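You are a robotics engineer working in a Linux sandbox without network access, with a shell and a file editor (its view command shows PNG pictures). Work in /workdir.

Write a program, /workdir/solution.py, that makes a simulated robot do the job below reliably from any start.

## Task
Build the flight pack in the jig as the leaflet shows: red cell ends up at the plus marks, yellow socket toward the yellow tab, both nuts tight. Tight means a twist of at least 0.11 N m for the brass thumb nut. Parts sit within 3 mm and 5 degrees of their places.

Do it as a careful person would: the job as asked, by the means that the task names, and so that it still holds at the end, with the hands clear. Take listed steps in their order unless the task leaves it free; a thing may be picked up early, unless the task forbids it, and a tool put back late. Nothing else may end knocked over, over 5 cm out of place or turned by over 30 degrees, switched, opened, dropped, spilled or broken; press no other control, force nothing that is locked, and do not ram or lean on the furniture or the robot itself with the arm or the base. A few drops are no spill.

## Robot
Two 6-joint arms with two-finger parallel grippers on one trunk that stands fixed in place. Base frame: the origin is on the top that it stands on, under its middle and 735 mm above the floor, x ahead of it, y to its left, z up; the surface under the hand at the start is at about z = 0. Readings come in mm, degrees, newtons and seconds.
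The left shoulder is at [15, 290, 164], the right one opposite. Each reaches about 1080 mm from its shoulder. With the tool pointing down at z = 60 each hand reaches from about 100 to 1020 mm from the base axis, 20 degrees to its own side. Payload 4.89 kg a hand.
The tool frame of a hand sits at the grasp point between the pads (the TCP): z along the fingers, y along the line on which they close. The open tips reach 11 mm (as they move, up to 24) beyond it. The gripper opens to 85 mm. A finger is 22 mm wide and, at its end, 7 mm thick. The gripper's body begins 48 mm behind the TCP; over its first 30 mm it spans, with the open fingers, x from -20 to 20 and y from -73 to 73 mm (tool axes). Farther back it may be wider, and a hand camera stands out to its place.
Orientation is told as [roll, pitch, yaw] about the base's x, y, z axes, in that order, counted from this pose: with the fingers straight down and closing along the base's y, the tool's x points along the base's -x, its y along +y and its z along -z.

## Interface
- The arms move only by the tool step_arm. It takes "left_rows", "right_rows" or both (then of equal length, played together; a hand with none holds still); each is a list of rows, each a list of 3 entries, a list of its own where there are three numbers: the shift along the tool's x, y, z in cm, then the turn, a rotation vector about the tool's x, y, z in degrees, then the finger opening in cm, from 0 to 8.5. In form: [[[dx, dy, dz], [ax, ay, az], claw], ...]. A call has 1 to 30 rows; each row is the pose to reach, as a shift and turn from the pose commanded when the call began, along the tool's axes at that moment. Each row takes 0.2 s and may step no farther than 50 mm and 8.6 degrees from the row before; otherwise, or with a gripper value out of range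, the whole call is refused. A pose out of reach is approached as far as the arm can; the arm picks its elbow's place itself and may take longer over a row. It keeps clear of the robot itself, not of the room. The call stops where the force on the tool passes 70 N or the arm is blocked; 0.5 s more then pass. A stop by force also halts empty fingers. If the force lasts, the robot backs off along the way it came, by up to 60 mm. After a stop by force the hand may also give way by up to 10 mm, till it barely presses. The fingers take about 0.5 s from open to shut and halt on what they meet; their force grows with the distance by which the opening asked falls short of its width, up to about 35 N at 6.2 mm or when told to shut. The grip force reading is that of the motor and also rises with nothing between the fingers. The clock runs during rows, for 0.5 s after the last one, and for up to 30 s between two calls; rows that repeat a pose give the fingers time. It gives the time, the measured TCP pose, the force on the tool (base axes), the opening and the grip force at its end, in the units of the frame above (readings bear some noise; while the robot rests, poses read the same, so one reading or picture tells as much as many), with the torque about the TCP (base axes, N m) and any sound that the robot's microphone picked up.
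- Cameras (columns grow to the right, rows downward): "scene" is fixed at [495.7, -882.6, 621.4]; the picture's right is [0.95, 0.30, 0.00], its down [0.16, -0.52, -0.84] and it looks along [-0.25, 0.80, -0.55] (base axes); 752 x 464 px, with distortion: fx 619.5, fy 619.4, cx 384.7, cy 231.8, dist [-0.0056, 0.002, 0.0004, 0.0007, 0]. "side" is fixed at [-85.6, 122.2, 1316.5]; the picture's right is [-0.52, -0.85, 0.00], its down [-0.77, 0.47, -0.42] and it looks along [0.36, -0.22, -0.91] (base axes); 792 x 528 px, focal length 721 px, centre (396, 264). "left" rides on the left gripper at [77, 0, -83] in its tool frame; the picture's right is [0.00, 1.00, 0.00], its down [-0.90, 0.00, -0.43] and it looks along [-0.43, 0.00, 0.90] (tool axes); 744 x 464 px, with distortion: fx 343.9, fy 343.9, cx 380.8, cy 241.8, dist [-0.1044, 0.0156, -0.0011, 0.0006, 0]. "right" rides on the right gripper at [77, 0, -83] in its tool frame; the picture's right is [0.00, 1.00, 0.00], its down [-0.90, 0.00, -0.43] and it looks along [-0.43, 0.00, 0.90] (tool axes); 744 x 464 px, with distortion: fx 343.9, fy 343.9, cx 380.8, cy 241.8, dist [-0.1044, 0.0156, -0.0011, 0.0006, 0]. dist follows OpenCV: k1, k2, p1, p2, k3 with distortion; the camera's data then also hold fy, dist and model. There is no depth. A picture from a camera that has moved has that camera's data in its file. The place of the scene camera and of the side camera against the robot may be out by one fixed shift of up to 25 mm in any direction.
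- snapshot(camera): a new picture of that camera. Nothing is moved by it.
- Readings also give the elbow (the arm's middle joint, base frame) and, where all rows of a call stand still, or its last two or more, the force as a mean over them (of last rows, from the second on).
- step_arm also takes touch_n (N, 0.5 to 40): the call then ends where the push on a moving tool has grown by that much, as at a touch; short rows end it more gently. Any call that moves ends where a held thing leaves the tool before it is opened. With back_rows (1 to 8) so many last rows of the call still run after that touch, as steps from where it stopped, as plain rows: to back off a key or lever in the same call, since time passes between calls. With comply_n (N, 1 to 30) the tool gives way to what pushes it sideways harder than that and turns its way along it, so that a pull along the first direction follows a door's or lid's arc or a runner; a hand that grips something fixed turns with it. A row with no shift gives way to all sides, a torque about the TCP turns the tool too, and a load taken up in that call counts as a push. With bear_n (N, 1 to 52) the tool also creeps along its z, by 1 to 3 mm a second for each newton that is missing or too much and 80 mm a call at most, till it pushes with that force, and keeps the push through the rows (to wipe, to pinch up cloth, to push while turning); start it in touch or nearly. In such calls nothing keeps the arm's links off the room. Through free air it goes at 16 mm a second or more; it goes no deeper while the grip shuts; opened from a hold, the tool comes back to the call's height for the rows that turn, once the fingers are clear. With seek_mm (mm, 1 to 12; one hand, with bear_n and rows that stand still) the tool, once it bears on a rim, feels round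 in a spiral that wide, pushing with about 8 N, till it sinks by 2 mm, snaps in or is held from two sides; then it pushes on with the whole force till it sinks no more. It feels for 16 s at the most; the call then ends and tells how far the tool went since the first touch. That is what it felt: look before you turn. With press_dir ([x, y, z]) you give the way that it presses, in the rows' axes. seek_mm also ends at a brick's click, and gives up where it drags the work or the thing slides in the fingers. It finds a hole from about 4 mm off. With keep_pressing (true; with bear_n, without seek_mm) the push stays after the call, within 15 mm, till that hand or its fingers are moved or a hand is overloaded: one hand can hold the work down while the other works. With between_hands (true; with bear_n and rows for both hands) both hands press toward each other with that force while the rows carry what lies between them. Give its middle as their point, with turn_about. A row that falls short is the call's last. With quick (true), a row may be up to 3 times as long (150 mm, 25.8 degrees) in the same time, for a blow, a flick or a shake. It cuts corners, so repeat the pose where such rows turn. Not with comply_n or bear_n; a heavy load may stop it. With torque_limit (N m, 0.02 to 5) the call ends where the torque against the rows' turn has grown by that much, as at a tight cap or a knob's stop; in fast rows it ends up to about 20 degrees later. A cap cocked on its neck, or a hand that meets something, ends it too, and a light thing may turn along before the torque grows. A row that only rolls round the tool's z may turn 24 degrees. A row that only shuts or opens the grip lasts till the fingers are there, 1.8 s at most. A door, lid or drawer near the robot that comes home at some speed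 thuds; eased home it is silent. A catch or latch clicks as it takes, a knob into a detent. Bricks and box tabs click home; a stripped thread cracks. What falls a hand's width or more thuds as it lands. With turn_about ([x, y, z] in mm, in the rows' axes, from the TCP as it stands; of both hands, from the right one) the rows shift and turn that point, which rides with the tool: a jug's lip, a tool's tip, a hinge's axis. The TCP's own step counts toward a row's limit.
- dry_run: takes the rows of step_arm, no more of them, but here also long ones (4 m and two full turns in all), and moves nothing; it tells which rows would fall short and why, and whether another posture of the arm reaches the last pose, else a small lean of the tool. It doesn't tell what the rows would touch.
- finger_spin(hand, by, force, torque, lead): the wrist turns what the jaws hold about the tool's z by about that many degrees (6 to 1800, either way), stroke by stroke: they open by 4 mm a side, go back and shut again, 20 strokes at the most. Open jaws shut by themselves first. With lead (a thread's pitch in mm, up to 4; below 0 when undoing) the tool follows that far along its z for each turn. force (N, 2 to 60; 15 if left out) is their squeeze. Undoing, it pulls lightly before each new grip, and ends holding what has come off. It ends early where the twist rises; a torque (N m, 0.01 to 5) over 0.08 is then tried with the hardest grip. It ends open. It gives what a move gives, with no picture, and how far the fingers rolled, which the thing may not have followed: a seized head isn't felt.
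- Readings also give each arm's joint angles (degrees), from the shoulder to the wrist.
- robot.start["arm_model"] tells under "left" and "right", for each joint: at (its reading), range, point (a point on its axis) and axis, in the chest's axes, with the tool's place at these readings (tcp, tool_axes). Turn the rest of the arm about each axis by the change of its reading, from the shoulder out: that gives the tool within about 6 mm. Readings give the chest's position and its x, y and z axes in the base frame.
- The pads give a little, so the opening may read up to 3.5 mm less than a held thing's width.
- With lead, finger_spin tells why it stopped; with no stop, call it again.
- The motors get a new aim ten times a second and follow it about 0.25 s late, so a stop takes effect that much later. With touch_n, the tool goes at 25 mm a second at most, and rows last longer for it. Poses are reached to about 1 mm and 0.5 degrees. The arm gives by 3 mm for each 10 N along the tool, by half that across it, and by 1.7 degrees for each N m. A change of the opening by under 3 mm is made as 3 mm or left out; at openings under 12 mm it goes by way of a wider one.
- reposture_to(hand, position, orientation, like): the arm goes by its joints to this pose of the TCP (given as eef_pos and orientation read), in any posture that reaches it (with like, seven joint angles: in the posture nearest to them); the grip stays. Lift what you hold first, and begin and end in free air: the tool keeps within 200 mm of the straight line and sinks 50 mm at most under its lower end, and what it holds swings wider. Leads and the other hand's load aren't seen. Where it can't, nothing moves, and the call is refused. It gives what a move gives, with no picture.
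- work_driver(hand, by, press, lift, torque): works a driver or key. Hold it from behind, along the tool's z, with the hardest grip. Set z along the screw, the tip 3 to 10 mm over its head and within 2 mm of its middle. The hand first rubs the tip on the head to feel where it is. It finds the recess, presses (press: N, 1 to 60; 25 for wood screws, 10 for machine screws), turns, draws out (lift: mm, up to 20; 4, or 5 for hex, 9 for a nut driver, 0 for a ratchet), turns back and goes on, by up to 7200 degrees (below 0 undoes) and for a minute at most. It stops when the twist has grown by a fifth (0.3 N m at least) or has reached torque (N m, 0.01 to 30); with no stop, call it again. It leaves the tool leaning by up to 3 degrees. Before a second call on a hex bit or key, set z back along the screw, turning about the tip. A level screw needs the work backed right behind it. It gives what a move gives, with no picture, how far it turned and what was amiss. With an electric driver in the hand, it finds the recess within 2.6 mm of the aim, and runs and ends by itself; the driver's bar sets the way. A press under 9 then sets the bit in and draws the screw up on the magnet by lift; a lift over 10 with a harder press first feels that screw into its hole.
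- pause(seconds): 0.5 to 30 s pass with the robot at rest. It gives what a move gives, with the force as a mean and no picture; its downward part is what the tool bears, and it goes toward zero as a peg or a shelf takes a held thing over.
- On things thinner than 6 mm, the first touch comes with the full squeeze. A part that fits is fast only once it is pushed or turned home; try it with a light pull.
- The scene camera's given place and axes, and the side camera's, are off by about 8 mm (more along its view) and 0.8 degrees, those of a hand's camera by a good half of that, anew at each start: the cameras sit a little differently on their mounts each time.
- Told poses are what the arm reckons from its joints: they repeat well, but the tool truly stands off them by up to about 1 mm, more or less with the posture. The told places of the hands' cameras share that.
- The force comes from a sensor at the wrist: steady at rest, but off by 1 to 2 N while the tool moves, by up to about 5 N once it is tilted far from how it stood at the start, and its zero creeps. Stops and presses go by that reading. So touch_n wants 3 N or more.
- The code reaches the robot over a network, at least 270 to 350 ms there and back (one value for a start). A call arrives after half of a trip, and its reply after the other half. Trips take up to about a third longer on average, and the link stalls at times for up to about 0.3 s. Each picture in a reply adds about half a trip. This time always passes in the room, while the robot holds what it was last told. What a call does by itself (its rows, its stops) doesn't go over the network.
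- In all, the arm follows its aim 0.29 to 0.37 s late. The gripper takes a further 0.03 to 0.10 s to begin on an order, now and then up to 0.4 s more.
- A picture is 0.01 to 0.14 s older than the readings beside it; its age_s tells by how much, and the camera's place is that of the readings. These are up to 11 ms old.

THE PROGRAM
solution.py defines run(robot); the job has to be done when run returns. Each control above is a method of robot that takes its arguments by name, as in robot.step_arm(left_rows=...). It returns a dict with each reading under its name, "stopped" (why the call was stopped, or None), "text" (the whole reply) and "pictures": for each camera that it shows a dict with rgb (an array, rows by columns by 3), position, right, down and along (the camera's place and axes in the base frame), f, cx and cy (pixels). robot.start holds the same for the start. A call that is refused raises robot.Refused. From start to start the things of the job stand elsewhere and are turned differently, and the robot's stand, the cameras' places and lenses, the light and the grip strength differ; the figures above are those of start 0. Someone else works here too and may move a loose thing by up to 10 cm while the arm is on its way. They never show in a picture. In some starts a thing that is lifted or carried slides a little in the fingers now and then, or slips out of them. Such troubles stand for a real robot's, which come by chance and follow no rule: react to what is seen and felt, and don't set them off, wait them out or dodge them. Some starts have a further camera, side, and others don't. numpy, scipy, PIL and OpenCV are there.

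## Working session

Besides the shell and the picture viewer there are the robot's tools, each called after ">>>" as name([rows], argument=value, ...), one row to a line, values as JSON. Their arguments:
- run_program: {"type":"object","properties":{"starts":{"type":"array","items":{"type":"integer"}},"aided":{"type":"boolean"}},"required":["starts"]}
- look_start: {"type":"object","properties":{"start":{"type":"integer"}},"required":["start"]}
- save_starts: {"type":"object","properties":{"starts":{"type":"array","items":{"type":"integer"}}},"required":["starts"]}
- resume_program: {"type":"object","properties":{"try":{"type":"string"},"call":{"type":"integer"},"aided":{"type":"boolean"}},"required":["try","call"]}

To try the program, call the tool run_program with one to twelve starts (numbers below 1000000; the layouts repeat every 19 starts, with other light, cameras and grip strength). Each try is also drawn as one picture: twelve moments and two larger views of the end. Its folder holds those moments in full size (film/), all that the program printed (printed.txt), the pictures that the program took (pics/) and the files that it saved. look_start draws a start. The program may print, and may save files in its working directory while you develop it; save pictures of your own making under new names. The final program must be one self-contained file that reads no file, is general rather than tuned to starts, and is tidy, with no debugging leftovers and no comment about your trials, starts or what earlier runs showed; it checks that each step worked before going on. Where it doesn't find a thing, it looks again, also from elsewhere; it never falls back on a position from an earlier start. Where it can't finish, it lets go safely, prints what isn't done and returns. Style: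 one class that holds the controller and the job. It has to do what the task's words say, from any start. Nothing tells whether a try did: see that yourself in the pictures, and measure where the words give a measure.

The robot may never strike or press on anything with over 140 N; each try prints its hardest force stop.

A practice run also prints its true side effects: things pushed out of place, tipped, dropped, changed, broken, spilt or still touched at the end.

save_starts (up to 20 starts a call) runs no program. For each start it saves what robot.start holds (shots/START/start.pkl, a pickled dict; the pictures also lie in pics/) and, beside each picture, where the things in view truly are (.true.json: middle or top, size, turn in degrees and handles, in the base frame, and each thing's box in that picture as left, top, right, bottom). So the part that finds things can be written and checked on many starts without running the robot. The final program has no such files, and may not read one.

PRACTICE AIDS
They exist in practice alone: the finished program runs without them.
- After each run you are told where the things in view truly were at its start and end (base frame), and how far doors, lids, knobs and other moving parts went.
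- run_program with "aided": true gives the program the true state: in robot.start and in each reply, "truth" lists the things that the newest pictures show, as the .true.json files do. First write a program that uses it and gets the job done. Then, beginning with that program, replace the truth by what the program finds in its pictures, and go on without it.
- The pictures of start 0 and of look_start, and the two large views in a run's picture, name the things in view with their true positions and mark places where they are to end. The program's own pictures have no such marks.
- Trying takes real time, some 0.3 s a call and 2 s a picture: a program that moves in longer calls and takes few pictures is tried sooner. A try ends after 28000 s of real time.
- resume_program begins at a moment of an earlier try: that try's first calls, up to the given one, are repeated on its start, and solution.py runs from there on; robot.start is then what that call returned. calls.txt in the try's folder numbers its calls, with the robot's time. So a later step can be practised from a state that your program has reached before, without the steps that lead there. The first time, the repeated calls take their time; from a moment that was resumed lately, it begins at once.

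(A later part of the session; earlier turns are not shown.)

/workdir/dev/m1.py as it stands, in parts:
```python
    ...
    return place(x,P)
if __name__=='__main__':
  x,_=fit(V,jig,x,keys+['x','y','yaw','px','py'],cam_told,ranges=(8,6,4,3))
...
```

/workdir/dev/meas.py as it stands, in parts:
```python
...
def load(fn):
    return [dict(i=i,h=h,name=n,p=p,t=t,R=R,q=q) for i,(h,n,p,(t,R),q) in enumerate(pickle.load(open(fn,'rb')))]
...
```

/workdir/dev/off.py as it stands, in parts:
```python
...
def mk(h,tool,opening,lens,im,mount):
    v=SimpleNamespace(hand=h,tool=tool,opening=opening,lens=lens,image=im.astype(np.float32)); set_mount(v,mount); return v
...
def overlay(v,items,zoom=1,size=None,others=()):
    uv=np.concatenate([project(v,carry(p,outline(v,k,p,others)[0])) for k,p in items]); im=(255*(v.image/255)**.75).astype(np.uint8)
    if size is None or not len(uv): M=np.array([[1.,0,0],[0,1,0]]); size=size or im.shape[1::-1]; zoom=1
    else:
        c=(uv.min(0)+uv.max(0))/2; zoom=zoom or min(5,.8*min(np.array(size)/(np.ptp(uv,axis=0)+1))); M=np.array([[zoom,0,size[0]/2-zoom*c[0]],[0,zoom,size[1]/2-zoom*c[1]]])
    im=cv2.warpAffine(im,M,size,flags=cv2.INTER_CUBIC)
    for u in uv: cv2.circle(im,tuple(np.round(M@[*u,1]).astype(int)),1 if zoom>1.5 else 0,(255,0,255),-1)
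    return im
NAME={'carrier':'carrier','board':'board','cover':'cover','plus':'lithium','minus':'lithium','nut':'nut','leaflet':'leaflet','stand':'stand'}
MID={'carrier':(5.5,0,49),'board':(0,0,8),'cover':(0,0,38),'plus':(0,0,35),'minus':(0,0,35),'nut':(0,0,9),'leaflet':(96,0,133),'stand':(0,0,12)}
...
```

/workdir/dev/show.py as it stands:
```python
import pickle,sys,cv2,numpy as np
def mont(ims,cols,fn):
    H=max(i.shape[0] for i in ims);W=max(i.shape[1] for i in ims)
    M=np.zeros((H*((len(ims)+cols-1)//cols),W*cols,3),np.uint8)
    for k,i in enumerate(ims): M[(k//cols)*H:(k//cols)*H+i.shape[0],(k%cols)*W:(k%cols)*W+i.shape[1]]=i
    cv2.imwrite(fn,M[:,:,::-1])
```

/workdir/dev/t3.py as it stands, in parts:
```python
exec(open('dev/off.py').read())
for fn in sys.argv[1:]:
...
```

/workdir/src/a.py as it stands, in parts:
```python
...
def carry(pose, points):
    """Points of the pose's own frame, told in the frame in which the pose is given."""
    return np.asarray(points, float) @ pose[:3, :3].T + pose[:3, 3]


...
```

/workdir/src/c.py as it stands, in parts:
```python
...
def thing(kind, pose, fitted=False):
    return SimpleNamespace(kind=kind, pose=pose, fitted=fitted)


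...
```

```bash
cd /workdir; ls runs/015_start11; cat runs/015_start11/log.txt | cut -c1-330; echo; grep -vE "sight|feel|pack|red|closed" runs/015_start1/log.txt | cut -c1-300
```

```text
calls.txt
disc.pkl
film
film.png
log.txt
pics
printed.txt
shots.pkl
solution.py
30 63s cal right [ -0.26  -1.73   1.87   0.06  -0.23  -0.13 380.15 -49.93 -90.05] 9 0.6
42 99s cal left [ -2.32   2.8   -4.13  -0.06  -0.08   0.07 379.72 -50.57 -90.13] 9 0.5
42 99s score leaflet 1.08
42 99s score leaflet 0.78
42 99s score leaflet 0.53
42 99s score leaflet 0.51
42 99s score stand 0.74
42 99s identify stand stand [355.5 163.8   0. ] 84.96 0.65
42 99s score carrier 0.66
42 99s identify carrier carrier [ 162.28 -302.36    0.  ] 158.88 0.56
42 99s score carrier 0.46
42 99s score carrier 0.45
42 99s score carrier 0.44
42 99s score cover 0.88
42 99s identify cover cover [ 477.25 -305.31    0.  ] -91.03 0.77
42 99s score cover 0.61
42 99s score board 1.08
42 99s identify board board [ 494.59 -151.95    0.  ] -46.15 0.7
42 99s score upright 0.82
42 99s red 0.95 154.0
42 99s identify upright plus [487.16 175.79  -0.  ] 0.0 0.84
42 99s score upright 0.76
42 99s red 0.0 295.83
42 99s identify upright minus [380.93 109.42   5.  ] -0.0 0.76
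42 99s score upright 0.72
42 99s red 0.0 232.73
42 99s identify upright minus [321.16 114.39   5.  ] 0.0 0.72
42 99s score upright 0.7
42 99s red 0.0 264.0
42 99s identify upright minus [325.98 166.     5.  ] -0.0 0.74
42 99s score upright 0.57
42 99s red 0.04 192.0
42 99s identify upright minus [344.24 250.21  -0.  ] -0.0 0.28
42 99s score upright 0.56
42 99s red 0.05 215.5
42 99s identify upright minus [379.82 246.98  -0.  ] 0.0 0.29
42 99s score upright 0.45
42 99s red 0.0 319.75
42 99s identify upright minus [ 446.59 -120.6    -0.  ] -0.0 0.23
42 99s score lying 0.88
42 99s identify lying plus [379.57 241.36  10.5 ] -92.26 0.9
42 99s score lying 0.87
42 99s identify lying plus [343.77 244.84  10.5 ] -90.43 0.87
42 99s score lying 0.5
42 99s score nut 0.94
42 99s identify nut nut [247.57 -15.54  -0.  ] -0.0 0.84
42 99s score nut 0.77
42 99s identify nut nut [316.1  -76.06  -0.  ] -0.0 0.82
42 99s discovered 0 leaflet(609,-20,-4) stand(356,164,85) carrier(162,-302,159) cover(477,-305,-91) board(495,-152,-46) plus(487,176,0) minus(381,109,-0) minus(321,114,0) minus(326,166,-0) plus(380,241,-92,lying) plus(344,245,-90,lying) nut(248,-16,-0) nut(316,-76,-0)
42 99s == carrier
69 130s plan carrier left [ 162.28 -302.36    0.  ] lean 24 open 65.0 cost 46.45 14 to [ 200. -280.    0.]
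71 146s sight carrier #0 0.75 [-0.43 -0.93 -0.   -0.   -0.   -1.61]
72 154s feel left -0.53 None [0.6, 0.1, -0.3] [-0.02, 0.1, 0.03] [-0.35 -0.2  -0.41 -0.09  0.04  0.17]
73 154s sight carrier #1 0.86 [-0.03 -0.06  0.    0.    0.   -0.09]
74 157s feel left -0.32 None [0.3, 0.3, 1.3] [-0.08, 0.03, 0.05] [ 0.01  0.39 -0.23 -0.13 -0.05  0.26]
75 157s sight carrier #2 0.23 [ 0.36 -0.32  0.    0.    0.    0.17]
75 157s MISHAP RuntimeError: the carrier is not where it was seen ['persist', 'assemble', 'fetch', 'rearrange', 'pick', 'sight']
93 192s score leaflet 0.77
93 192s score leaflet 0.67
93 192s score leaflet 0.46
93 192s score leaflet 0.45
93 192s score stand 0.81
93 192s identify stand stand [355.41 163.6    0.  ] 84.87 0.64
93 192s score carrier 0.8
93 192s identify carrier carrier [ 168.6  -304.73    0.  ] 158.47 0.67
93 192s score carrier 0.52
93 192s score carrier 0.49
93 192s score carrier 0.46
93 192s score cover 0.86
93 192s identify cover cover [ 477.54 -305.29    0.  ] -91.24 0.8
93 192s score cover 0.59
93 192s score board 1.09
93 192s identify board board [ 494.75 -151.36    0.  ] -46.01 0.81
93 192s score board 0.35
93 192s score upright 0.76
93 192s red 0.92 96.0
93 192s identify upright plus [487.32 175.78   0.  ] 0.0 0.78
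93 192s score upright 0.65
93 192s red 0.05 121.88
93 192s identify upright minus [382.22 265.32  -0.  ] -0.0 0.33
93 192s score upright 0.64
93 192s red 0.0 144.0
93 192s identify upright minus [380.88 109.65   5.  ] -0.0 0.77
93 192s score upright 0.64
93 192s red 0.01 144.0
93 192s identify upright minus [381.17 250.91   0.  ] 0.0 0.34
93 192s score upright 0.61
93 192s red 0.02 144.0
93 192s identify upright minus [344.78 249.4    0.  ] 0.0 0.34
93 192s score upright 0.59
93 192s red 0.04 126.25
93 192s identify upright minus [346.04 271.1    0.  ] -0.0 0.26
93 192s score upright 0.59
93 192s red 0.0 144.0
93 192s identify upright minus [320.94 114.69   5.  ] 0.0 0.76
93 192s score upright 0.58
93 192s red 0.0 144.0
93 192s identify upright minus [325.8  166.27   5.  ] -0.0 0.74
93 192s score upright 0.37
93 192s red 0.0 96.0
93 192s identify upright minus [ 444.81 -122.27   -0.  ] 0.0 0.27
93 192s score lying 0.94
93 192s identify lying plus [379.47 241.38  10.5 ] 91.89 0.87
93 192s score lying 0.93
93 192s identify lying plus [344.14 244.86  10.5 ] 90.52 0.82
93 192s score nut 0.68
93 192s identify nut nut [316.32 -75.76   0.  ] -0.0 0.83
93 192s score nut 0.67
93 192s identify nut nut [247.63 -14.97   0.  ] -0.0 0.84
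93 192s discovered 1 leaflet(607,-24,-4) stand(355,164,85) carrier(169,-305,158) cover(478,-305,-91) board(495,-151,-46) plus(487,176,0) minus(381,110,-0) minus(321,115,0) minus(326,166,-0) plus(379,241,92,lying) plus(344,245,91,lying) nut(316,-76,-0) nut(248,-15,-0)
120 211s plan carrier left [ 168.6  -304.73    0.  ] lean 24 open 65.0 cost 46.48 14 to [ 200. -280.    0.]
123 232s sight carrier #3 0.78 [-1.11 -1.06 -0.    0.   -0.   -0.89]
124 239s feel left -0.02 None [0.3, -0.1, -0.1] [-0.02, 0.06, 0.02] [ 0.08  0.16  0.02  0.08 -0.03  0.26]
125 239s sight carrier #4 0.84 [ 0.26  0.22  0.   -0.    0.   -0.07]
126 243s feel left 0.38 None [-0.5, 0.0, 1.2] [-0.06, -0.06, 0.0] [-0.19 -0.32  0.26  0.02 -0.22  0.23]
127 243s sight carrier #5 0.19 [ 0.5  -0.82  0.    0.    0.    0.03]
127 243s MISHAP RuntimeError: the carrier is not where it was seen ['persist', 'assemble', 'fetch', 'rearrange', 'pick', 'sight']
145 277s score leaflet 0.86
145 277s score leaflet 0.67
145 277s score leaflet 0.48
145 277s score leaflet 0.47
145 277s score stand 0.81
145 277s identify stand stand [355.74 163.3    0.  ] 84.88 0.68
145 277s score carrier 0.78
145 277s identify carrier carrier [ 174.45 -304.91    0.  ] 164.24 0.42
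145 277s score carrier 0.5
145 277s identify carrier carrier [  94.62 -371.34   -0.  ] 156.0 0.18
145 277s score carrier 0.5
145 277s identify carrier carrier [ 66.79 500.98   0.  ] 95.27 0.08
145 277s score carrier 0.48
145 277s identify carrier carrier [ 88.19 404.98   0.  ] 0.27 0.11
145 277s score cover 0.83
145 277s identify cover cover [ 477.59 -305.35   -0.  ] -91.18 0.91
145 277s score cover 0.55
145 277s score board 1.11
145 277s identify board board [ 495.09 -151.61    0.  ] -45.99 0.85
145 277s score board 0.37
145 277s score upright 0.77
145 277s red 0.94 96.0
145 277s identify upright plus [487.58 175.69   0.  ] -0.0 0.77
145 277s score upright 0.71
145 277s red 0.0 120.0
145 277s identify upright minus [379.   244.92   0.  ] 0.0 0.37
145 277s score upright 0.7
145 277s red 0.0 144.0
145 277s identify upright minus [325.48 165.79   5.  ] -0.0 0.74
145 277s score upright 0.68
145 277s red 0.1 120.0
145 277s identify upright minus [379.01 268.03  -0.  ] -0.0 0.32
145 277s score upright 0.65
145 277s red 0.0 120.0
145 277s identify upright minus [344.41 254.23   0.  ] -0.0 0.42
145 277s score upright 0.65
145 277s red 0.0 96.0
145 277s identify upright minus [380.88 108.89   5.  ] -0.0 0.86
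145 277s score upright 0.64
145 277s red 0.08 120.0
145 277s identify upright minus [345.05 269.25  -0.  ] 0.0 0.36
145 277s score upright 0.58
145 277s red 0.0 123.88
145 277s identify upright minus [321.2  114.19   5.  ] -0.0 0.85
145 277s score upright 0.48
145 277s red 0.0 96.0
145 277s identify upright minus [ 445.87 -118.44    0.  ] 0.0 0.33
145 277s score lying 0.95
145 277s identify lying plus [379.58 241.46  10.5 ] 110.23 0.91
145 277s score lying 0.94
145 277s identify lying plus [343.79 244.97  10.5 ] 87.29 0.91
145 277s score lying 0.41
145 277s score nut 1.0
145 277s identify nut nut [ 120.93 -280.44   -0.  ] 0.0 0.36
145 277s score nut 0.81
145 277s identify nut nut [247.66 -15.29   0.  ] 0.0 0.9
145 277s score nut 0.58
145 277s identify nut nut [316.03 -76.11   0.  ] 0.0 0.88
145 277s discovered 2 leaflet(608,-25,-4) stand(356,163,85) cover(478,-305,-91) board(495,-152,-46) plus(488,176,-0) minus(325,166,-0) minus(381,109,-0) minus(321,114,-0) plus(380,241,110,lying) plus(344,245,87,lying) nut(248,-15,0) nut(316,-76,0)
146 277s plan carrier right [379.72 -50.57  12.  ] lean 0 open 65.0 cost 24.69 1 to [379.72 -50.57  12.  ]
148 297s check carrier #6 0.35 [ 0.46 -0.22 -0.96  0.01  0.11  0.09]
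148 297s MISHAP RuntimeError: no carrier is in sight ['persist', 'assemble', 'fetch', 'rearrange']
166 332s score leaflet 1.02
166 332s score leaflet 0.7
166 332s score leaflet 0.6
166 332s score leaflet 0.47
166 332s score stand 0.83
166 332s identify stand stand [355.52 163.69  -0.  ] 84.88 0.69
166 332s score carrier 0.83
166 332s identify carrier carrier [ 173.81 -305.3     0.  ] 163.27 0.42
166 332s score carrier 0.53
166 332s identify carrier carrier [ 90.   360.75   0.  ] 11.7 0.08
166 332s score carrier 0.52
166 332s identify carrier carrier [  66.77 -364.44   -0.  ] 89.08 0.13
166 332s score carrier 0.51
166 332s identify carrier carrier [  88.36 -395.27    0.  ] -0.98 0.14
166 332s score cover 0.92
166 332s identify cover cover [ 477.39 -305.27   -0.  ] -91.11 0.88
166 332s score cover 0.66
166 332s score board 1.05
166 332s identify board board [ 494.3  -151.72    0.  ] -45.76 0.83
166 332s score upright 0.72
166 332s red 0.9 114.71
166 332s identify upright plus [487.05 175.93   0.  ] 0.0 0.84
166 332s score upright 0.67
166 332s red 0.0 135.0
166 332s identify upright minus [325.56 166.16   5.  ] -0.0 0.75
166 332s score upright 0.64
166 332s red 0.0 126.71
166 332s identify upright minus [380.06 245.63  -0.  ] 0.0 0.39
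166 332s score upright 0.62
166 332s red 0.0 144.0
166 332s identify upright minus [343.87 249.65  -0.  ] -0.0 0.29
166 332s score upright 0.59
166 332s red 0.0 133.0
166 332s identify upright minus [321.04 114.43   5.  ] -0.0 0.74
166 332s score upright 0.58
166 332s red 0.0 144.0
166 332s identify upright minus [380.9  109.38   5.  ] 0.0 0.75
166 332s score lying 0.98
166 332s identify lying plus [379.44 241.34  10.5 ] -80.56 0.91
166 332s score lying 0.98
166 332s identify lying plus [343.16 244.78  10.5 ] -105.91 0.81
166 332s score nut 0.97
166 332s identify nut nut [ 122.55 -282.17   -0.  ] 0.0 0.33
166 332s score nut 0.67
166 332s identify nut nut [247.38 -15.16   0.  ] -0.0 0.88
166 332s score nut 0.61
166 332s identify nut nut [316.14 -75.81  -0.  ] -0.0 0.84
166 332s discovered 3 leaflet(607,-25,-4) stand(356,164,85) cover(477,-305,-91) board(494,-152,-46) plus(487,176,0) minus(326,166,-0) minus(321,114,-0) minus(381,109,0) plus(379,241,-81,lying) plus(343,245,-106,lying) nut(247,-15,-0) nut(316,-76,-0)
167 332s plan carrier right [379.72 -50.57  12.  ] lean 0 open 65.0 cost 24.69 1 to [379.72 -50.57  12.  ]
169 356s check carrier #7 0.35 [ 0.46 -0.17 -0.46  0.    0.04  0.06]
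169 356s MISHAP RuntimeError: no carrier is in sight ['persist', 'assemble', 'fetch', 'rearrange']
187 390s score leaflet 0.99
187 390s score leaflet 0.82
187 390s score leaflet 0.52
187 390s score leaflet 0.48
187 390s score stand 0.83
187 390s identify stand stand [355.75 163.14   0.  ] 84.95 0.68
187 390s score carrier 0.82
187 390s identify carrier carrier [ 170.6  -305.73    0.  ] 158.98 0.36
187 390s score carrier 0.56
187 390s identify carrier carrier [  69.62 -503.56    0.  ] 83.34 0.14
187 390s score carrier 0.53
187 390s identify carrier carrier [  93.13 -370.3     0.  ] -29.44 0.16
187 390s score carrier 0.51
187 390s identify carrier carrier [ 94.75 371.32   0.  ] 23.85 0.11
187 390s score cover 0.81
187 390s identify cover cover [ 477.28 -305.04   -0.  ] -91.01 0.93
187 390s score cover 0.54
187 390s score board 1.12
187 390s identify board board [ 495.03 -151.75    0.  ] -45.89 0.75
187 390s score upright 0.78
187 390s red 0.0 122.65
187 390s identify upright minus [380.39 108.6    5.  ] 0.0 0.81
187 390s score upright 0.76
187 390s red 0.87 62.97
187 390s identify upright plus [487.43 175.71   0.  ] -0.0 0.82
187 390s score upright 0.73
187 390s red 0.0 96.0
187 390s identify upright minus [370.82 244.67  -0.  ] -0.0 0.33
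187 390s score upright 0.72
187 390s red 0.0 120.0
187 390s identify upright minus [325.57 165.59   5.  ] -0.0 0.9
187 390s score upright 0.72
187 390s red 0.1 96.0
187 390s identify upright minus [379.14 276.42   0.  ] 0.0 0.22
187 390s score upright 0.7
187 390s red 0.0 96.0
187 390s identify upright minus [321.13 113.91   5.  ] -0.0 0.8
187 390s score upright 0.65
187 390s red 0.1 120.0
187 390s identify upright minus [344.75 275.88   0.  ] -0.0 0.38
187 390s score upright 0.64
187 390s red 0.0 120.0
187 390s identify upright minus [343.3 249.4  -0. ] 0.0 0.46
187 390s score upright 0.59
187 390s red 0.0 102.03
187 390s identify upright minus [ 452.41 -126.48    0.  ] 0.0 0.43
187 390s score lying 0.98
187 390s identify lying plus [379.32 240.71  10.5 ] 69.32 0.92
187 390s score lying 0.97
187 390s score lying 0.47
187 390s score nut 1.0
187 390s identify nut nut [ 120.14 -283.86    0.  ] 0.0 0.44
187 390s score nut 0.78
187 390s identify nut nut [247.35 -15.3    0.  ] -0.0 0.88
187 390s score nut 0.6
187 390s identify nut nut [315.69 -76.05   0.  ] 0.0 0.81
187 390s discovered 4 leaflet(609,-18,-4) stand(356,163,85) cover(477,-305,-91) board(495,-152,-46) minus(380,109,0) plus(487,176,-0) minus(326,166,-0) minus(321,114,-0) minus(343,249,0) plus(379,241,69,lying) nut(247,-15,-0) nut(316,-76,0)
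188 390s plan carrier right [379.72 -50.57  12.  ] lean 0 open 65.0 cost 24.69 1 to [379.72 -50.57  12.  ]
190 420s check carrier #8 0.36 [ 0.08 -0.25 -0.83 -0.    0.03  0.05]
190 420s MISHAP RuntimeError: no carrier is in sight ['persist', 'assemble', 'fetch', 'rearrange']
208 452s score leaflet 0.77
208 452s score leaflet 0.67
208 452s score leaflet 0.46
208 452s score leaflet 0.45
208 452s score stand 0.81
208 452s identify stand stand [355.69 163.67   0.  ] 84.9 0.64
208 452s score carrier 0.77
208 452s identify carrier carrier [ 174.17 -304.18    0.  ] 164.26 0.4
208 452s score carrier 0.53
208 452s identify carrier carrier [109.73 408.77   0.  ] 95.36 0.18
208 452s score carrier 0.5
208 452s identify carrier carrier [  87.48 -360.82    0.  ] 149.57 0.16
208 452s score carrier 0.47
208 452s identify carrier carrier [  86.66 -334.24   -0.  ] 54.14 0.18
208 452s score cover 0.86
208 452s identify cover cover [ 477.31 -304.94   -0.  ] -91.15 0.85
208 452s score cover 0.58
208 452s score board 1.1
208 452s identify board board [ 494.54 -151.16    0.  ] -46.01 0.82
208 452s score upright 0.76
208 452s red 0.9 96.0
208 452s identify upright plus [487.3  176.06   0.  ] 0.0 0.82
208 452s score upright 0.64
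208 452s red 0.01 144.0
208 452s identify upright minus [379.83 246.51  -0.  ] -0.0 0.37
208 452s score upright 0.64
208 452s red 0.05 124.81
208 452s identify upright minus [380.54 268.3    0.  ] 0.0 0.28
< truncated lines 329-389 >
...6.   121.57   5.  ] -0.0 0.64
42 102s score upright 0.63
42 102s identify upright minus [323.52 205.79  -0.  ] 0.0 0.27
42 102s score upright 0.47
42 102s identify upright minus [ 421.59 -162.07    0.  ] 0.0 0.26
42 102s score lying 0.89
42 102s identify lying plus [322.53 195.55  10.5 ] -91.58 0.81
42 102s score lying 0.47
42 102s score lying 0.4
42 102s score nut 0.91
42 102s identify nut nut [189.18 -36.42  -0.  ] -0.0 0.88
42 102s score nut 0.88
42 102s identify nut nut [261.49 -88.3   -0.  ] -0.0 0.83
42 102s == carrier
44 136s plan carrier right [ 142.44 -143.07    0.  ] lean 0 open 65.0 cost 20.86 1 to [ 329.77 -100.     12.  ]
55 164s held carrier #3 0.78 [ 0.33  0.16 -0.31  0.11  0.01 -0.04]
59 176s held carrier #5 0.81 [ 0.14 -0.   -0.17  0.05  0.21 -0.03]
59 176s off [ 0.3   0.4   0.88 -0.12 -0.06 -0.06]
62 180s check carrier #6 0.76 [ 0.53  0.31  0.19  0.01  0.01 -0.05]
62 180s == plus
64 189s plan plus left [348.18 288.44   0.  ] lean 0 open 37.0 cost 19.11 1 to [ 341.69 -100.24   17.  ]
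75 215s held plus #10 0.84 [-0.77 -0.2   1.54  0.06  0.18 -0.  ]
77 225s reply left stopped in row 8 (left hand): the force on the tool changed by as much as was asked; the commanded pose now lies on the row's line, as far along as the tool got [ 340.5 -100.2  120.2] 20.8
79 226s held plus #13 0.83 [-0.45  0.16  0.17  0.03  0.19  0.  ]
79 226s off [ 0.93 -0.32 21.6  -0.01 -0.03  0.14]
81 229s held plus #14 0.7 [-0.31 -0.14  0.6  -0.    0.11 -0.  ]
83 239s reply left stopped in row 9 (left hand): the force on the tool changed by as much as was asked; the commanded pose now lies on the row's line, as far along as the tool got [340.1 -99.4 120.1] 20.8
85 240s held plus #17 0.65 [-0.29  0.07  0.04  0.06  0.14  0.  ]
85 240s off [ 0.84 -1.34 20.97 -0.02  0.04  0.17]
87 243s held plus #18 0.57 [ 0.17  0.03  0.09 -0.01  0.2   0.  ]
89 253s reply left stopped in row 8 (left hand): the force on the tool changed by as much as was asked; the commanded pose now lies on the row's line, as far along as the tool got [339.2 -97.6 120.1] 20.8
91 254s held plus #21 0.66 [-0.44 -0.13  0.3   0.05  0.14 -0.  ]
91 254s off [-0.99 -0.08 20.6  -0.01  0.24 -0.19]
93 257s held plus #22 0.58 [ 2.09  0.07 -3.34 -0.01  0.06  0.  ]
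95 267s reply left stopped in row 8 (left hand): the force on the tool changed by as much as was asked; the commanded pose now lies on the row's line, as far along as the tool got [ 341.  -100.9  119.3] 20.8
97 268s held plus #25 0.54 [-1.56 -0.05  2.53  0.05  0.26 -0.  ]
97 268s off [ 2.05 -2.97 20.62  0.05  0.21  0.08]
99 271s held plus #26 0.47 [ 2.37  0.1  -4.41 -0.01  0.03  0.  ]
101 280s reply left stopped in row 7 (left hand): the force on the tool changed by as much as was asked; the commanded pose now lies on the row's line, as far along as the tool got [341.6 -99.  119. ] 20.8
103 282s held plus #29 0.57 [ 0.6  -0.09 -1.81 -0.01 -0.04 -0.  ]
103 282s off [ 1.1   0.73 26.48 -0.19 -0.14  0.08]
105 285s held plus #30 0.57 [ 1.6   0.01 -2.46 -0.01 -0.01  0.  ]
107 294s reply left stopped in row 6 (left hand): the force on the tool changed by as much as was asked; the commanded pose now lies on the row's line, as far along as the tool got [ 341.8 -103.   118.8] 20.8
109 295s held plus #33 0.53 [ 0.07 -0.05 -0.79  0.02 -0.   -0.  ]
109 295s off [-0.37 -0.94 29.68 -0.21 -0.13  0.08]
112 311s reply left stopped in row 29 (left hand): the force on the tool changed by as much as was asked; the commanded pose now lies on the row's line, as far along as the tool got [350.6 288.8  78.8] 20.8
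132 347s score leaflet 1.0
132 347s score leaflet 0.77
132 347s score leaflet 0.57
132 347s score leaflet 0.5
132 347s score stand 0.85
132 347s identify stand stand [284.81 121.26  -0.  ] 88.12 0.67
132 347s score carrier 0.52
132 347s score carrier 0.45
132 347s score carrier 0.36
132 347s score cover 0.86
132 347s identify cover cover [ 389.85 -352.07   -0.  ] 60.68 0.78
132 347s score cover 0.61
132 347s score board 1.08
132 347s identify board board [ 454.78 -192.14    0.  ] 134.6 0.82
132 347s score upright 0.78
132 347s identify upright plus [335.7  288.78  -0.  ] 0.0 0.81
132 347s score upright 0.72
132 347s identify upright plus [469.7  105.21  -0.  ] -0.0 0.88
132 347s score upright 0.69
132 347s identify upright minus [324.37 209.41  -0.  ] -0.0 0.26
132 347s score upright 0.66
132 347s identify upright minus [323.63 224.54   0.  ] 0.0 0.28
132 347s score upright 0.6
132 347s identify upright minus [313.49  68.54   5.  ] 0.0 0.76
132 347s score upright 0.53
132 347s identify upright minus [253.24  70.72   5.  ] -0.0 0.82
132 347s score upright 0.53
132 347s identify upright minus [255.12 122.26   5.  ] -0.0 0.74
132 347s score upright 0.39
132 347s identify upright minus [ 421.1  -155.52    0.  ] -0.0 0.2
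132 347s score lying 0.98
132 347s identify lying plus [321.52 195.67  10.5 ] -96.47 0.84
132 347s score nut 0.66
132 347s identify nut nut [261.28 -88.51  -0.  ] -0.0 0.8
132 347s score nut 0.57
132 347s identify nut nut [189.06 -36.71  -0.  ] 0.0 0.85
132 347s score nut 0.45
134 377s plan plus left [335.7  288.78  -0.  ] lean 0 open 37.0 cost 19.0 1 to [ 341.12 -100.24   17.  ]
145 402s held plus #37 0.84 [-0.67 -0.18  1.32  0.1   0.2  -0.  ]
147 412s reply left stopped in row 8 (left hand): the force on the tool changed by as much as was asked; the commanded pose now lies on the row's line, as far along as the tool got [ 340.5 -100.2  120.7] 20.8
149 413s held plus #40 0.88 [-0.4   0.17  0.33 -0.05  0.13  0.  ]
149 413s off [-0.03 -0.37 21.76  0.07  0.13  0.09]
151 416s held plus #41 0.75 [-0.51 -0.15  0.74  0.01  0.01 -0.  ]
153 426s reply left stopped in row 8 (left hand): the force on the tool changed by as much as was asked; the commanded pose now lies on the row's line, as far along as the tool got [340.1 -99.4 120.6] 20.8
155 427s held plus #44 0.71 [ 0.05  0.09 -0.22  0.04  0.12  0.  ]
155 427s off [-0.15  0.66 21.64  0.13  0.25  0.07]
157 430s held plus #45 0.66 [-0.03  0.03  0.25 -0.01  0.14  0.  ]
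159 440s reply left stopped in row 8 (left hand): the force on the tool changed by as much as was asked; the commanded pose now lies on the row's line, as far along as the tool got [339.7 -98.6 120.6] 20.8
161 441s held plus #48 0.66 [-0.19 -0.01  0.11  0.04  0.13  0.  ]
161 441s off [-0.04  0.75 20.69  0.08  0.1   0.06]
163 444s held plus #49 0.59 [ 0.25  0.04 -0.13 -0.01  0.14  0.01]
165 454s reply left stopped in row 8 (left hand): the force on the tool changed by as much as was asked; the commanded pose now lies on the row's line, as far along as the tool got [341.  -99.2 120.1] 20.8
167 455s held plus #52 0.62 [-0.75 -0.08  0.44  0.01  0.15 -0.  ]
167 455s off [ 1.78 -1.21 19.99  0.31  0.3   0.05]
169 458s held plus #53 0.55 [ 2.14  0.04 -3.56 -0.01  0.03  0.  ]
171 468s reply left stopped in row 8 (left hand): the force on the tool changed by as much as was asked; the commanded pose now lies on the row's line, as far along as the tool got [341.9 -99.5 119.6] 20.8
173 469s held plus #56 0.54 [-0.2  -0.03 -0.18 -0.01  0.08  0.  ]
173 469s off [ 1.7   0.58 23.31  0.01 -0.1   0.04]
175 472s held plus #57 0.5 [ 1.01  0.04  0.21 -0.03  0.05  0.01]
177 481s reply left stopped in row 7 (left hand): the force on the tool changed by as much as was asked; the commanded pose now lies on the row's line, as far along as the tool got [ 340.2 -101.4  120.9] 20.8
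179 482s held plus #60 0.49 [-0.3  -0.1  -0.37  0.02  0.06 -0.  ]
179 482s off [-0.05 -1.6  24.76  0.1  -0.05  0.03]
182 498s reply left stopped in row 29 (left hand): the force on the tool changed by as much as was asked; the commanded pose now lies on the row's line, as far along as the tool got [334.8 289.3  82.6] 20.8
202 535s score leaflet 1.03
202 535s score leaflet 0.72
202 535s score leaflet 0.59
202 535s score leaflet 0.52
202 535s score stand 0.86
202 535s identify stand stand [285.03 121.54  -0.  ] 88.19 0.66
202 535s score carrier 0.51
202 535s score carrier 0.49
202 535s score carrier 0.48
202 535s score carrier 0.41
202 535s score cover 0.83
202 535s identify cover cover [ 389.62 -351.95   -0.  ] 60.54 0.77
202 535s score cover 0.57
202 535s score board 1.12
202 535s identify board board [ 455.   -192.14    0.  ] 134.44 0.84
202 535s score upright 0.8
202 535s identify upright plus [325.08 289.25  -0.  ] 0.0 0.75
202 535s score upright 0.74
202 535s identify upright plus [469.62 105.4   -0.  ] -0.0 0.84
202 535s score upright 0.68
202 535s identify upright minus [326.84 197.28  -0.  ] -0.0 0.2
202 535s score upright 0.67
202 535s identify upright minus [323.15 219.86  -0.  ] -0.0 0.24
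202 535s score upright 0.56
202 535s identify upright minus [ 410.11 -151.3    -0.  ] -0.0 0.22
202 535s score upright 0.54
202 535s identify upright minus [255.41 122.43   5.  ] 0.0 0.77
202 535s score upright 0.49
202 535s identify upright minus [253.67  70.59   5.  ] 0.0 0.76
202 535s score upright 0.46
202 535s identify upright minus [313.06  68.85   5.  ] 0.0 0.77
202 535s score lying 0.98
202 535s identify lying plus [322.18 195.89  10.5 ] -91.04 0.86
202 535s score lying 0.41
202 535s score lying 0.4
202 535s score nut 0.62
202 535s identify nut nut [261.23 -88.49  -0.  ] 0.0 0.83
204 560s plan plus left [325.08 289.25  -0.  ] lean 0 open 37.0 cost 18.9 1 to [ 341.01 -100.31   17.  ]
215 586s held plus #64 0.81 [-0.54 -0.15  1.1   0.06  0.3  -0.  ]
219 598s held plus #67 0.85 [-0.06  0.05  0.12  0.02  0.03  0.  ]
219 598s off [ 0.16 -0.57 -1.41 -0.17  0.09  0.07]
222 602s check plus #68 0.89 [-0.51 -0.06 -0.49 -0.04 -0.06  0.01]
222 602s == plus
223 602s plan plus left [469.62 105.4   -0.  ] lean 0 open 37.0 cost 25.96 1 to [318.2  -77.02  17.  ]
234 626s held plus #72 0.74 [0.25 0.12 0.84 0.02 0.43 0.  ]
238 637s held plus #75 0.77 [ 0.32 -0.02 -0.93 -0.02 -0.13  0.  ]
238 637s off [ 0.08 -0.08  0.19 -0.3  -0.05  0.04]
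241 642s check plus #76 0.82 [-0.32 -0.14 -0.05  0.03 -0.05 -0.  ]
241 642s == plus
242 642s plan plus left [322.18 195.89  10.5 ] lean -45 open 37.0 cost 87.98 1 to [360. 260.   0.]
254 684s reply left stopped in row 29 (left hand): the force on the tool changed by as much as was asked; the commanded pose now lies on the row's line, as far along as the tool got [347.4 249.1  68.2] 20.8
258 689s plan plus left [360. 260.   0.] lean 0 open 37.0 cost 23.82 1 to [ 317.87 -123.17   17.  ]
269 715s held plus #83 0.93 [-0.14  0.11  0.8   0.    0.29 -0.  ]
273 727s held plus #86 0.84 [ 0.03  0.01  0.13 -0.    0.05 -0.  ]
273 727s off [ 0.26 -0.09 -1.02 -0.14  0.13 -0.11]
276 731s check plus #87 0.83 [ 0.56 -0.03 -0.93  0.02 -0.02 -0.01]
276 731s == minus
277 731s plan minus left [255.41 122.43   5.  ] lean 0 open 37.0 cost 27.13 1 to [340.81 -77.    28.  ]
288 761s held minus #91 0.75 [ 0.52 -0.08  0.55  0.06  0.34  0.  ]
292 772s held minus #94 0.93 [ 0.31  0.22 -0.53  0.03  0.09 -0.  ]
292 772s off [-0.28  0.33  9.58  0.05  0.29 -0.02]
295 776s check minus #95 0.75 [-0.33  0.24  0.91 -0.11 -0.14 -0.  ]
295 776s == minus
297 788s plan minus right [253.67  70.59   5.  ] lean 0 open 37.0 cost 27.26 1 to [ 318.21 -100.03   28.  ]
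308 813s held minus #99 0.8 [ 0.28 -0.02  0.67  0.02  0.34 -0.  ]
312 824s held minus #102 0.92 [ 0.42  0.24 -1.07 -0.03 -0.04  0.  ]
312 824s off [-0.77  0.51 10.5   0.05 -0.08  0.03]
315 828s check minus #103 0.85 [-1.41 -0.58  4.41  0.19 -0.25 -0.02]
317 834s reply right stopped in row 13 (right hand): the force on the tool changed by as much as was asked; the commanded pose now lies on the row's line, as far along as the tool got [ 318.6 -100.5  110.7] 0.0
320 839s check minus #104 0.81 [-0.27 -0.26  0.96  0.14 -0.04 -0.  ]
320 839s == minus
321 839s plan minus right [313.06  68.85   5.  ] lean 0 open 37.0 cost 27.59 1 to [ 341.86 -123.73   28.  ]
332 862s held minus #108 0.9 [-0.37  0.08  1.05  0.08  0.23 -0.  ]
336 873s held minus #111 0.98 [-0.2   0.07  0.41  0.04  0.16 -0.  ]
336 873s off [0.08 0.55 8.54 0.03 0.26 0.13]
339 878s check minus #112 0.79 [-0.14  0.34 -0.43 -0.13  0.02  0.  ]
339 878s == board
340 878s plan board right [ 455.   -192.14    0.  ] lean 0 open 29.4 cost 21.49 1 to [ 330.2 -100.6   87. ]
351 908s held board #116 0.71 [-0.24  0.13  0.06 -0.   -0.15  0.04]
355 916s held board #119 0.77 [ 0.27 -0.03  0.03 -0.01 -0.5  -0.  ]
355 916s off [ 0.27  0.44  0.26  0.45 -0.19 -0.04]
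358 920s check board #120 0.78 [ 0.45  0.09  0.43 -0.06 -0.    0.09]
358 920s == cover
360 920s plan cover right [ 389.62 -351.95   -0.  ] lean 0 open 71.0 cost 20.77 2 to [ 330.13 -100.14   23.  ]
372 949s held cover #124 0.89 [-0.26  0.24  0.93  0.11 -0.01  0.12]
376 960s held cover #127 0.95 [ 0.35 -0.    0.04 -0.02  0.19  0.01]
376 960s off [0.18 0.24 0.42 0.08 0.09 0.01]
379 964s check cover #128 0.92 [ 0.26 -0.54  0.23 -0.1   0.08  0.04]
379 964s == nut
380 964s plan nut right [330.64 -56.73 102.5 ] lean 0 open 33.0 cost 19.23 1 to [330.64 -56.73 102.5 ]
383 974s check nut #129 0.27 [-0.83 -0.14 -2.53  0.01 -0.05  0.  ]
384 974s plan nut right [261.23 -88.49  -0.  ] lean 0 open 25.0 cost 24.42 1 to [330.64 -56.73 102.5 ]
395 1000s held nut #133 0.98 [-0.63  0.11  1.32  0.02 -0.05 -0.  ]
399 1006s held nut #136 0.96 [-0.1  -0.01  0.12 -0.    0.2  -0.  ]
399 1006s off [ 0.24  0.19  4.16 -0.26 -0.02  0.1 ]
400 1068s spin 900.0 None [329.6 -56.5 133.8] [0.2, -0.4, 0.4]
401 1128s spin 900.0 None [330.2 -56.4 132.2] [-0.2, -0.2, 0.3]
402 1164s spin 360.0 the twist at the wrist rose to the torque asked for [329.6 -57.2 131.5] [-0.1, -0.2, 0.4]
407 1172s twist 0.18 1 16.7 27.6
411 1178s check nut #137 0.9 [-0.31 -0.04  0.93  0.07  0.02  0.  ]
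411 1178s == nut
412 1178s plan nut right [ 330.37 -143.74  102.5 ] lean 0 open 33.0 cost 17.85 1 to [ 330.37 -143.74  102.5 ]
414 1182s check nut #138 0.21 [-1.56  1.5  -1.64 -0.11 -0.12 -0.  ]
432 1219s score leaflet 1.0
432 1219s score leaflet 0.57
432 1219s score leaflet 0.5
432 1219s score leaflet 0.47
432 1219s score stand 0.98
432 1219s identify stand stand [284.85 121.41  -0.  ] 88.11 0.7
432 1219s score carrier 0.51
432 1219s score carrier 0.47
432 1219s score nut 0.57
432 1219s identify nut nut [189.06 -37.07  -0.  ] -0.0 0.9
432 1219s score nut 0.46
433 1219s plan nut right [189.06 -37.07  -0.  ] lean 0 open 33.0 cost 18.08 1 to [ 330.37 -143.74  102.5 ]
444 1264s held nut #142 0.94 [-0.26  0.05  0.64  0.01  0.21  0.  ]
446 1269s reply right stopped in row 7 (right hand): the force on the tool changed by as much as was asked; the commanded pose now lies on the row's line, as far along as the tool got [ 329.7 -143.7  137.2] 18.0
448 1271s held nut #145 0.94 [ 0.2   0.06 -0.33  0.01  0.14 -0.  ]
448 1271s off [-0.35 -0.14  5.2  -0.09  0.12  0.07]
449 1332s spin 900.0 None [ 329.9 -143.6  135. ] [-0.2, -0.1, 0.1]
450 1394s spin 900.0 None [ 330.1 -144.4  132.6] [0.2, -0.5, 0.5]
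451 1430s spin 360.0 the twist at the wrist rose to the torque asked for [ 329.7 -144.4  131.1] [0.5, -0.6, 0.5]
455 1436s twist 0.21 0 17.1 28.0
459 1442s check nut #146 0.93 [ 0.22 -0.1  -1.05  0.04  0.06  0.01]
```

View /workdir/runs/015_start0/film.png

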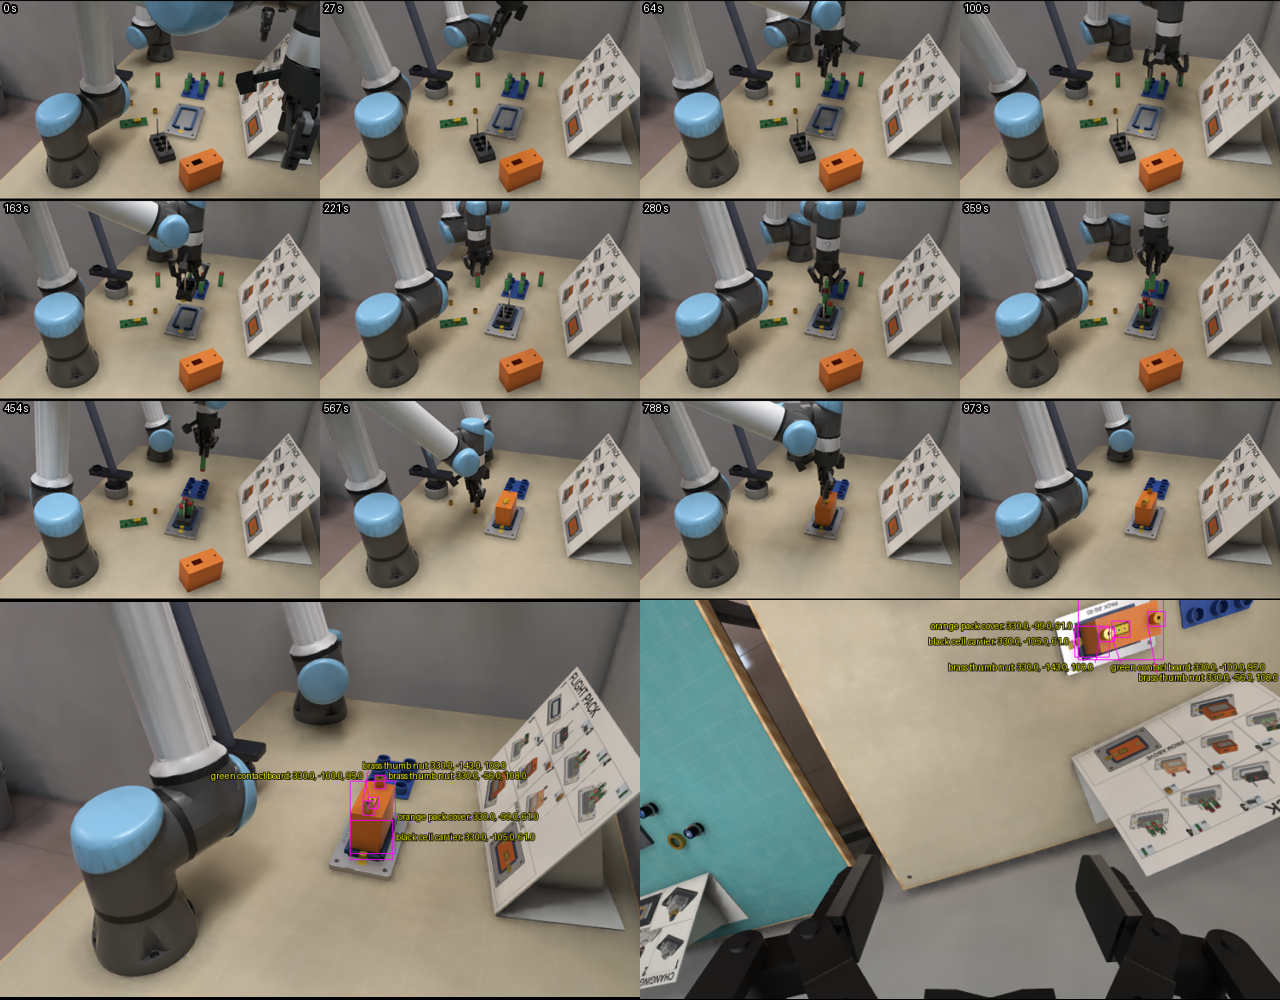

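```bash
cd /workdir && cat > dev/sh.py <<'E'
exec(open('dev/off.py').read())
def shots(run):
    S=pickle.load(open(glob.glob(f'runs/{run}/shots.pkl')[0],'rb'))
    for s in S:
        h,tool,op,lens,png=s['view']; s['v']=mk(h,tool,op,lens,cv2.imdecode(png,1),s['mount']); s['T']=[thing(*t) for t in s['things']]
    return S
def true_of(s):
    c=carry(s['pose'],MID.get(s['kind'],(0,0,0))); T=[x for x in s.get('truth') or [] if NAME.get(s['kind'],'?') in x['name']]
    if not T: return c,None
    x=min(T,key=lambda x:norm(x['centre']-c)); return c,(x['centre'],x['yaw'],x['tilt'])
if __name__=='__main__' and len(sys.argv)>2 and sys.argv[0].endswith('sh.py'):
    S=shots(sys.argv[1].replace('_','_start')); ims=[]
    for i in sys.argv[2:]:
        whole=i.endswith('w'); i=int(i.strip('w')); s=S[i]
        im=overlay(s['v'],[(s['kind'],s['pose'])],0,None if whole else (440,400)); cv2.putText(im,f"{i} {s['tag']} {s['share']:.2f}",(5,16),0,.55,(0,255,255),2); ims.append(im); print(i,s['tag'],s['kind'],*true_of(s))
    mont(ims,min(2 if whole else 4,len(ims)),'v/a.png')
E
cat > dev/lg.sh <<'E'
# usage: lg.sh 015_1 [pattern to keep]
grep -vE " (score|identify|red) " runs/$(echo $1|sed s/_/_start/)/log.txt | sed 's/the force on the tool changed by as much as was asked.*tool got/TOUCH/; s/stopped in row \([0-9]*\) ([a-z]* hand)/row \1/' | grep -E "${2:-.}" | cut -c1-${3:-200}
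E
sh dev/lg.sh 015_1 | sed -n '1,4p;22,46p'; python3 dev/sh.py 015_1 9 10 11 12 13 14 17 33; cp v/a.png v/b.png; python3 dev/sh.py 015_11 0w 1w 2w 5w
```

```text
30 65s cal right [  -1.12   -0.07    1.48    0.01    0.08   -0.08  330.23 -100.37  -89.97] 9 0.61
42 102s cal left [  -0.03    2.03   -9.67   -0.29   -0.02   -0.2   329.77 -100.    -90.05] 8 0.66
42 102s discovered 0 leaflet(545,-89,-4) stand(285,122,88) carrier(142,-143,-170) cover(390,-352,61) board(455,-192,134) plus(348,288,0) plus(470,105,-0) minus(313,69,-0) minus(253,70,0) minus(256,122
42 102s == carrier
67 198s feel left 0.1 None [0.8, 0.4, 0.3] [-0.05, 0.11, 0.01] [-0.08 -0.12  0.07  0.1  -0.    0.09]
68 198s sight plus #8 0.71 [ 0.21 -0.13 -0.    0.    0.    0.  ]
69 202s feel left -0.1 None [0.5, 0.4, 0.7] [-0.05, 0.07, 0.0] [-0.17  0.22 -0.09  0.09 -0.01  0.09]
70 202s sight plus #9 0.76 [-0.12  0.11 -0.    0.    0.    0.  ]
71 205s closed 21.1 27.5 [0.2, 0.0, 1.1]
75 215s held plus #10 0.84 [-0.77 -0.2   1.54  0.06  0.18 -0.  ]
75 215s pack jig #11 0.79 [-0.92  0.1   0.    0.   -0.   -0.03]
75 215s pack carrier #12 0.56 [ 0.22  0.05  0.   -0.    0.    0.02]
76 222s feel left -0.04 None [1.1, -0.3, 0.4] [0.04, 0.15, 0.0] [-0.25 -0.33 -0.01  0.15 -0.05  0.14]
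77 225s reply left row 8: TOUCH [ 340.5 -100.2  120.2] 20.8
77 225s feel left 24.86 row 8: the force on the tool changed by as much [1.3, -0.4, 1.5] [-0.06, 0.08, 0.02] [ 0.32 -0.95 -0.   -0.16 -0.31  0.14]
79 226s held plus #13 0.83 [-0.45  0.16  0.17  0.03  0.19  0.  ]
79 226s off [ 0.93 -0.32 21.6  -0.01 -0.03  0.14]
81 229s held plus #14 0.7 [-0.31 -0.14  0.6  -0.    0.11 -0.  ]
81 229s pack jig #15 0.79 [ 0.22  0.09  0.    0.   -0.   -0.04]
81 229s pack carrier #16 0.6 [ 0.11  0.07 -0.   -0.    0.    0.02]
82 236s feel left 0.51 None [0.4, -0.2, 0.6] [0.03, 0.07, 0.01] [-0.03 -0.2   0.38  0.18  0.02  0.14]
83 239s reply left row 9: TOUCH [340.1 -99.4 120.1] 20.8
83 239s feel left 24.01 row 9: the force on the tool changed by as much [1.5, -0.4, 1.4] [-0.04, 0.11, 0.02] [ 0.57 -1.12 -0.   -0.18 -0.16  0.15]
85 240s held plus #17 0.65 [-0.29  0.07  0.04  0.06  0.14  0.  ]
85 240s off [ 0.84 -1.34 20.97 -0.02  0.04  0.17]
87 243s held plus #18 0.57 [ 0.17  0.03  0.09 -0.01  0.2   0.  ]
87 243s pack jig #19 0.77 [ 0.28 -0.27  0.    0.   -0.   -0.03]
87 243s pack carrier #20 0.59 [ 0.11  0.09 -0.   -0.    0.    0.  ]
88 250s feel left -0.39 None [0.3, 0.0, -0.4] [-0.01, 0.05, 0.0] [-0.11 -0.27 -0.29  0.17  0.17 -0.22]
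9 sight plus [348.32 289.03  35.  ] ([348.0, 289.0, 35.0], 43.0, 0)
10 held plus [ 342.15 -100.77  159.26] ([342.0, -100.0, 161.0], -12.0, 0)
11 pack jig [ 329.17 -100.14    0.  ] None
12 pack carrier [ 329.39 -105.58   61.  ] ([330.0, -105.0, 61.0], -90.0, 0)
13 held plus [ 341.9  -100.39   73.6 ] ([340.0, -98.0, 76.0], -12.0, 3)
14 held plus [ 341.65 -100.36  160.8 ] ([339.0, -98.0, 163.0], -12.0, 3)
17 held plus [ 341.97 -101.31   72.97] ([339.0, -97.0, 76.0], -13.0, 5)
33 held plus [ 340.66 -101.06   81.68] ([339.0, -98.0, 76.0], -14.0, 12)
0 sight carrier [ 156.78 -301.16   49.  ] ([158.0, -301.0, 49.0], 157.0, 0)
1 sight carrier [ 156.75 -301.21   49.  ] ([158.0, -301.0, 49.0], 157.0, 0)
2 sight carrier [ 157.1  -301.54   49.  ] ([163.0, -303.0, 49.0], 158.0, 0)
5 sight carrier [ 163.17 -304.29   49.  ] ([168.0, -306.0, 49.0], 158.0, 0)
```

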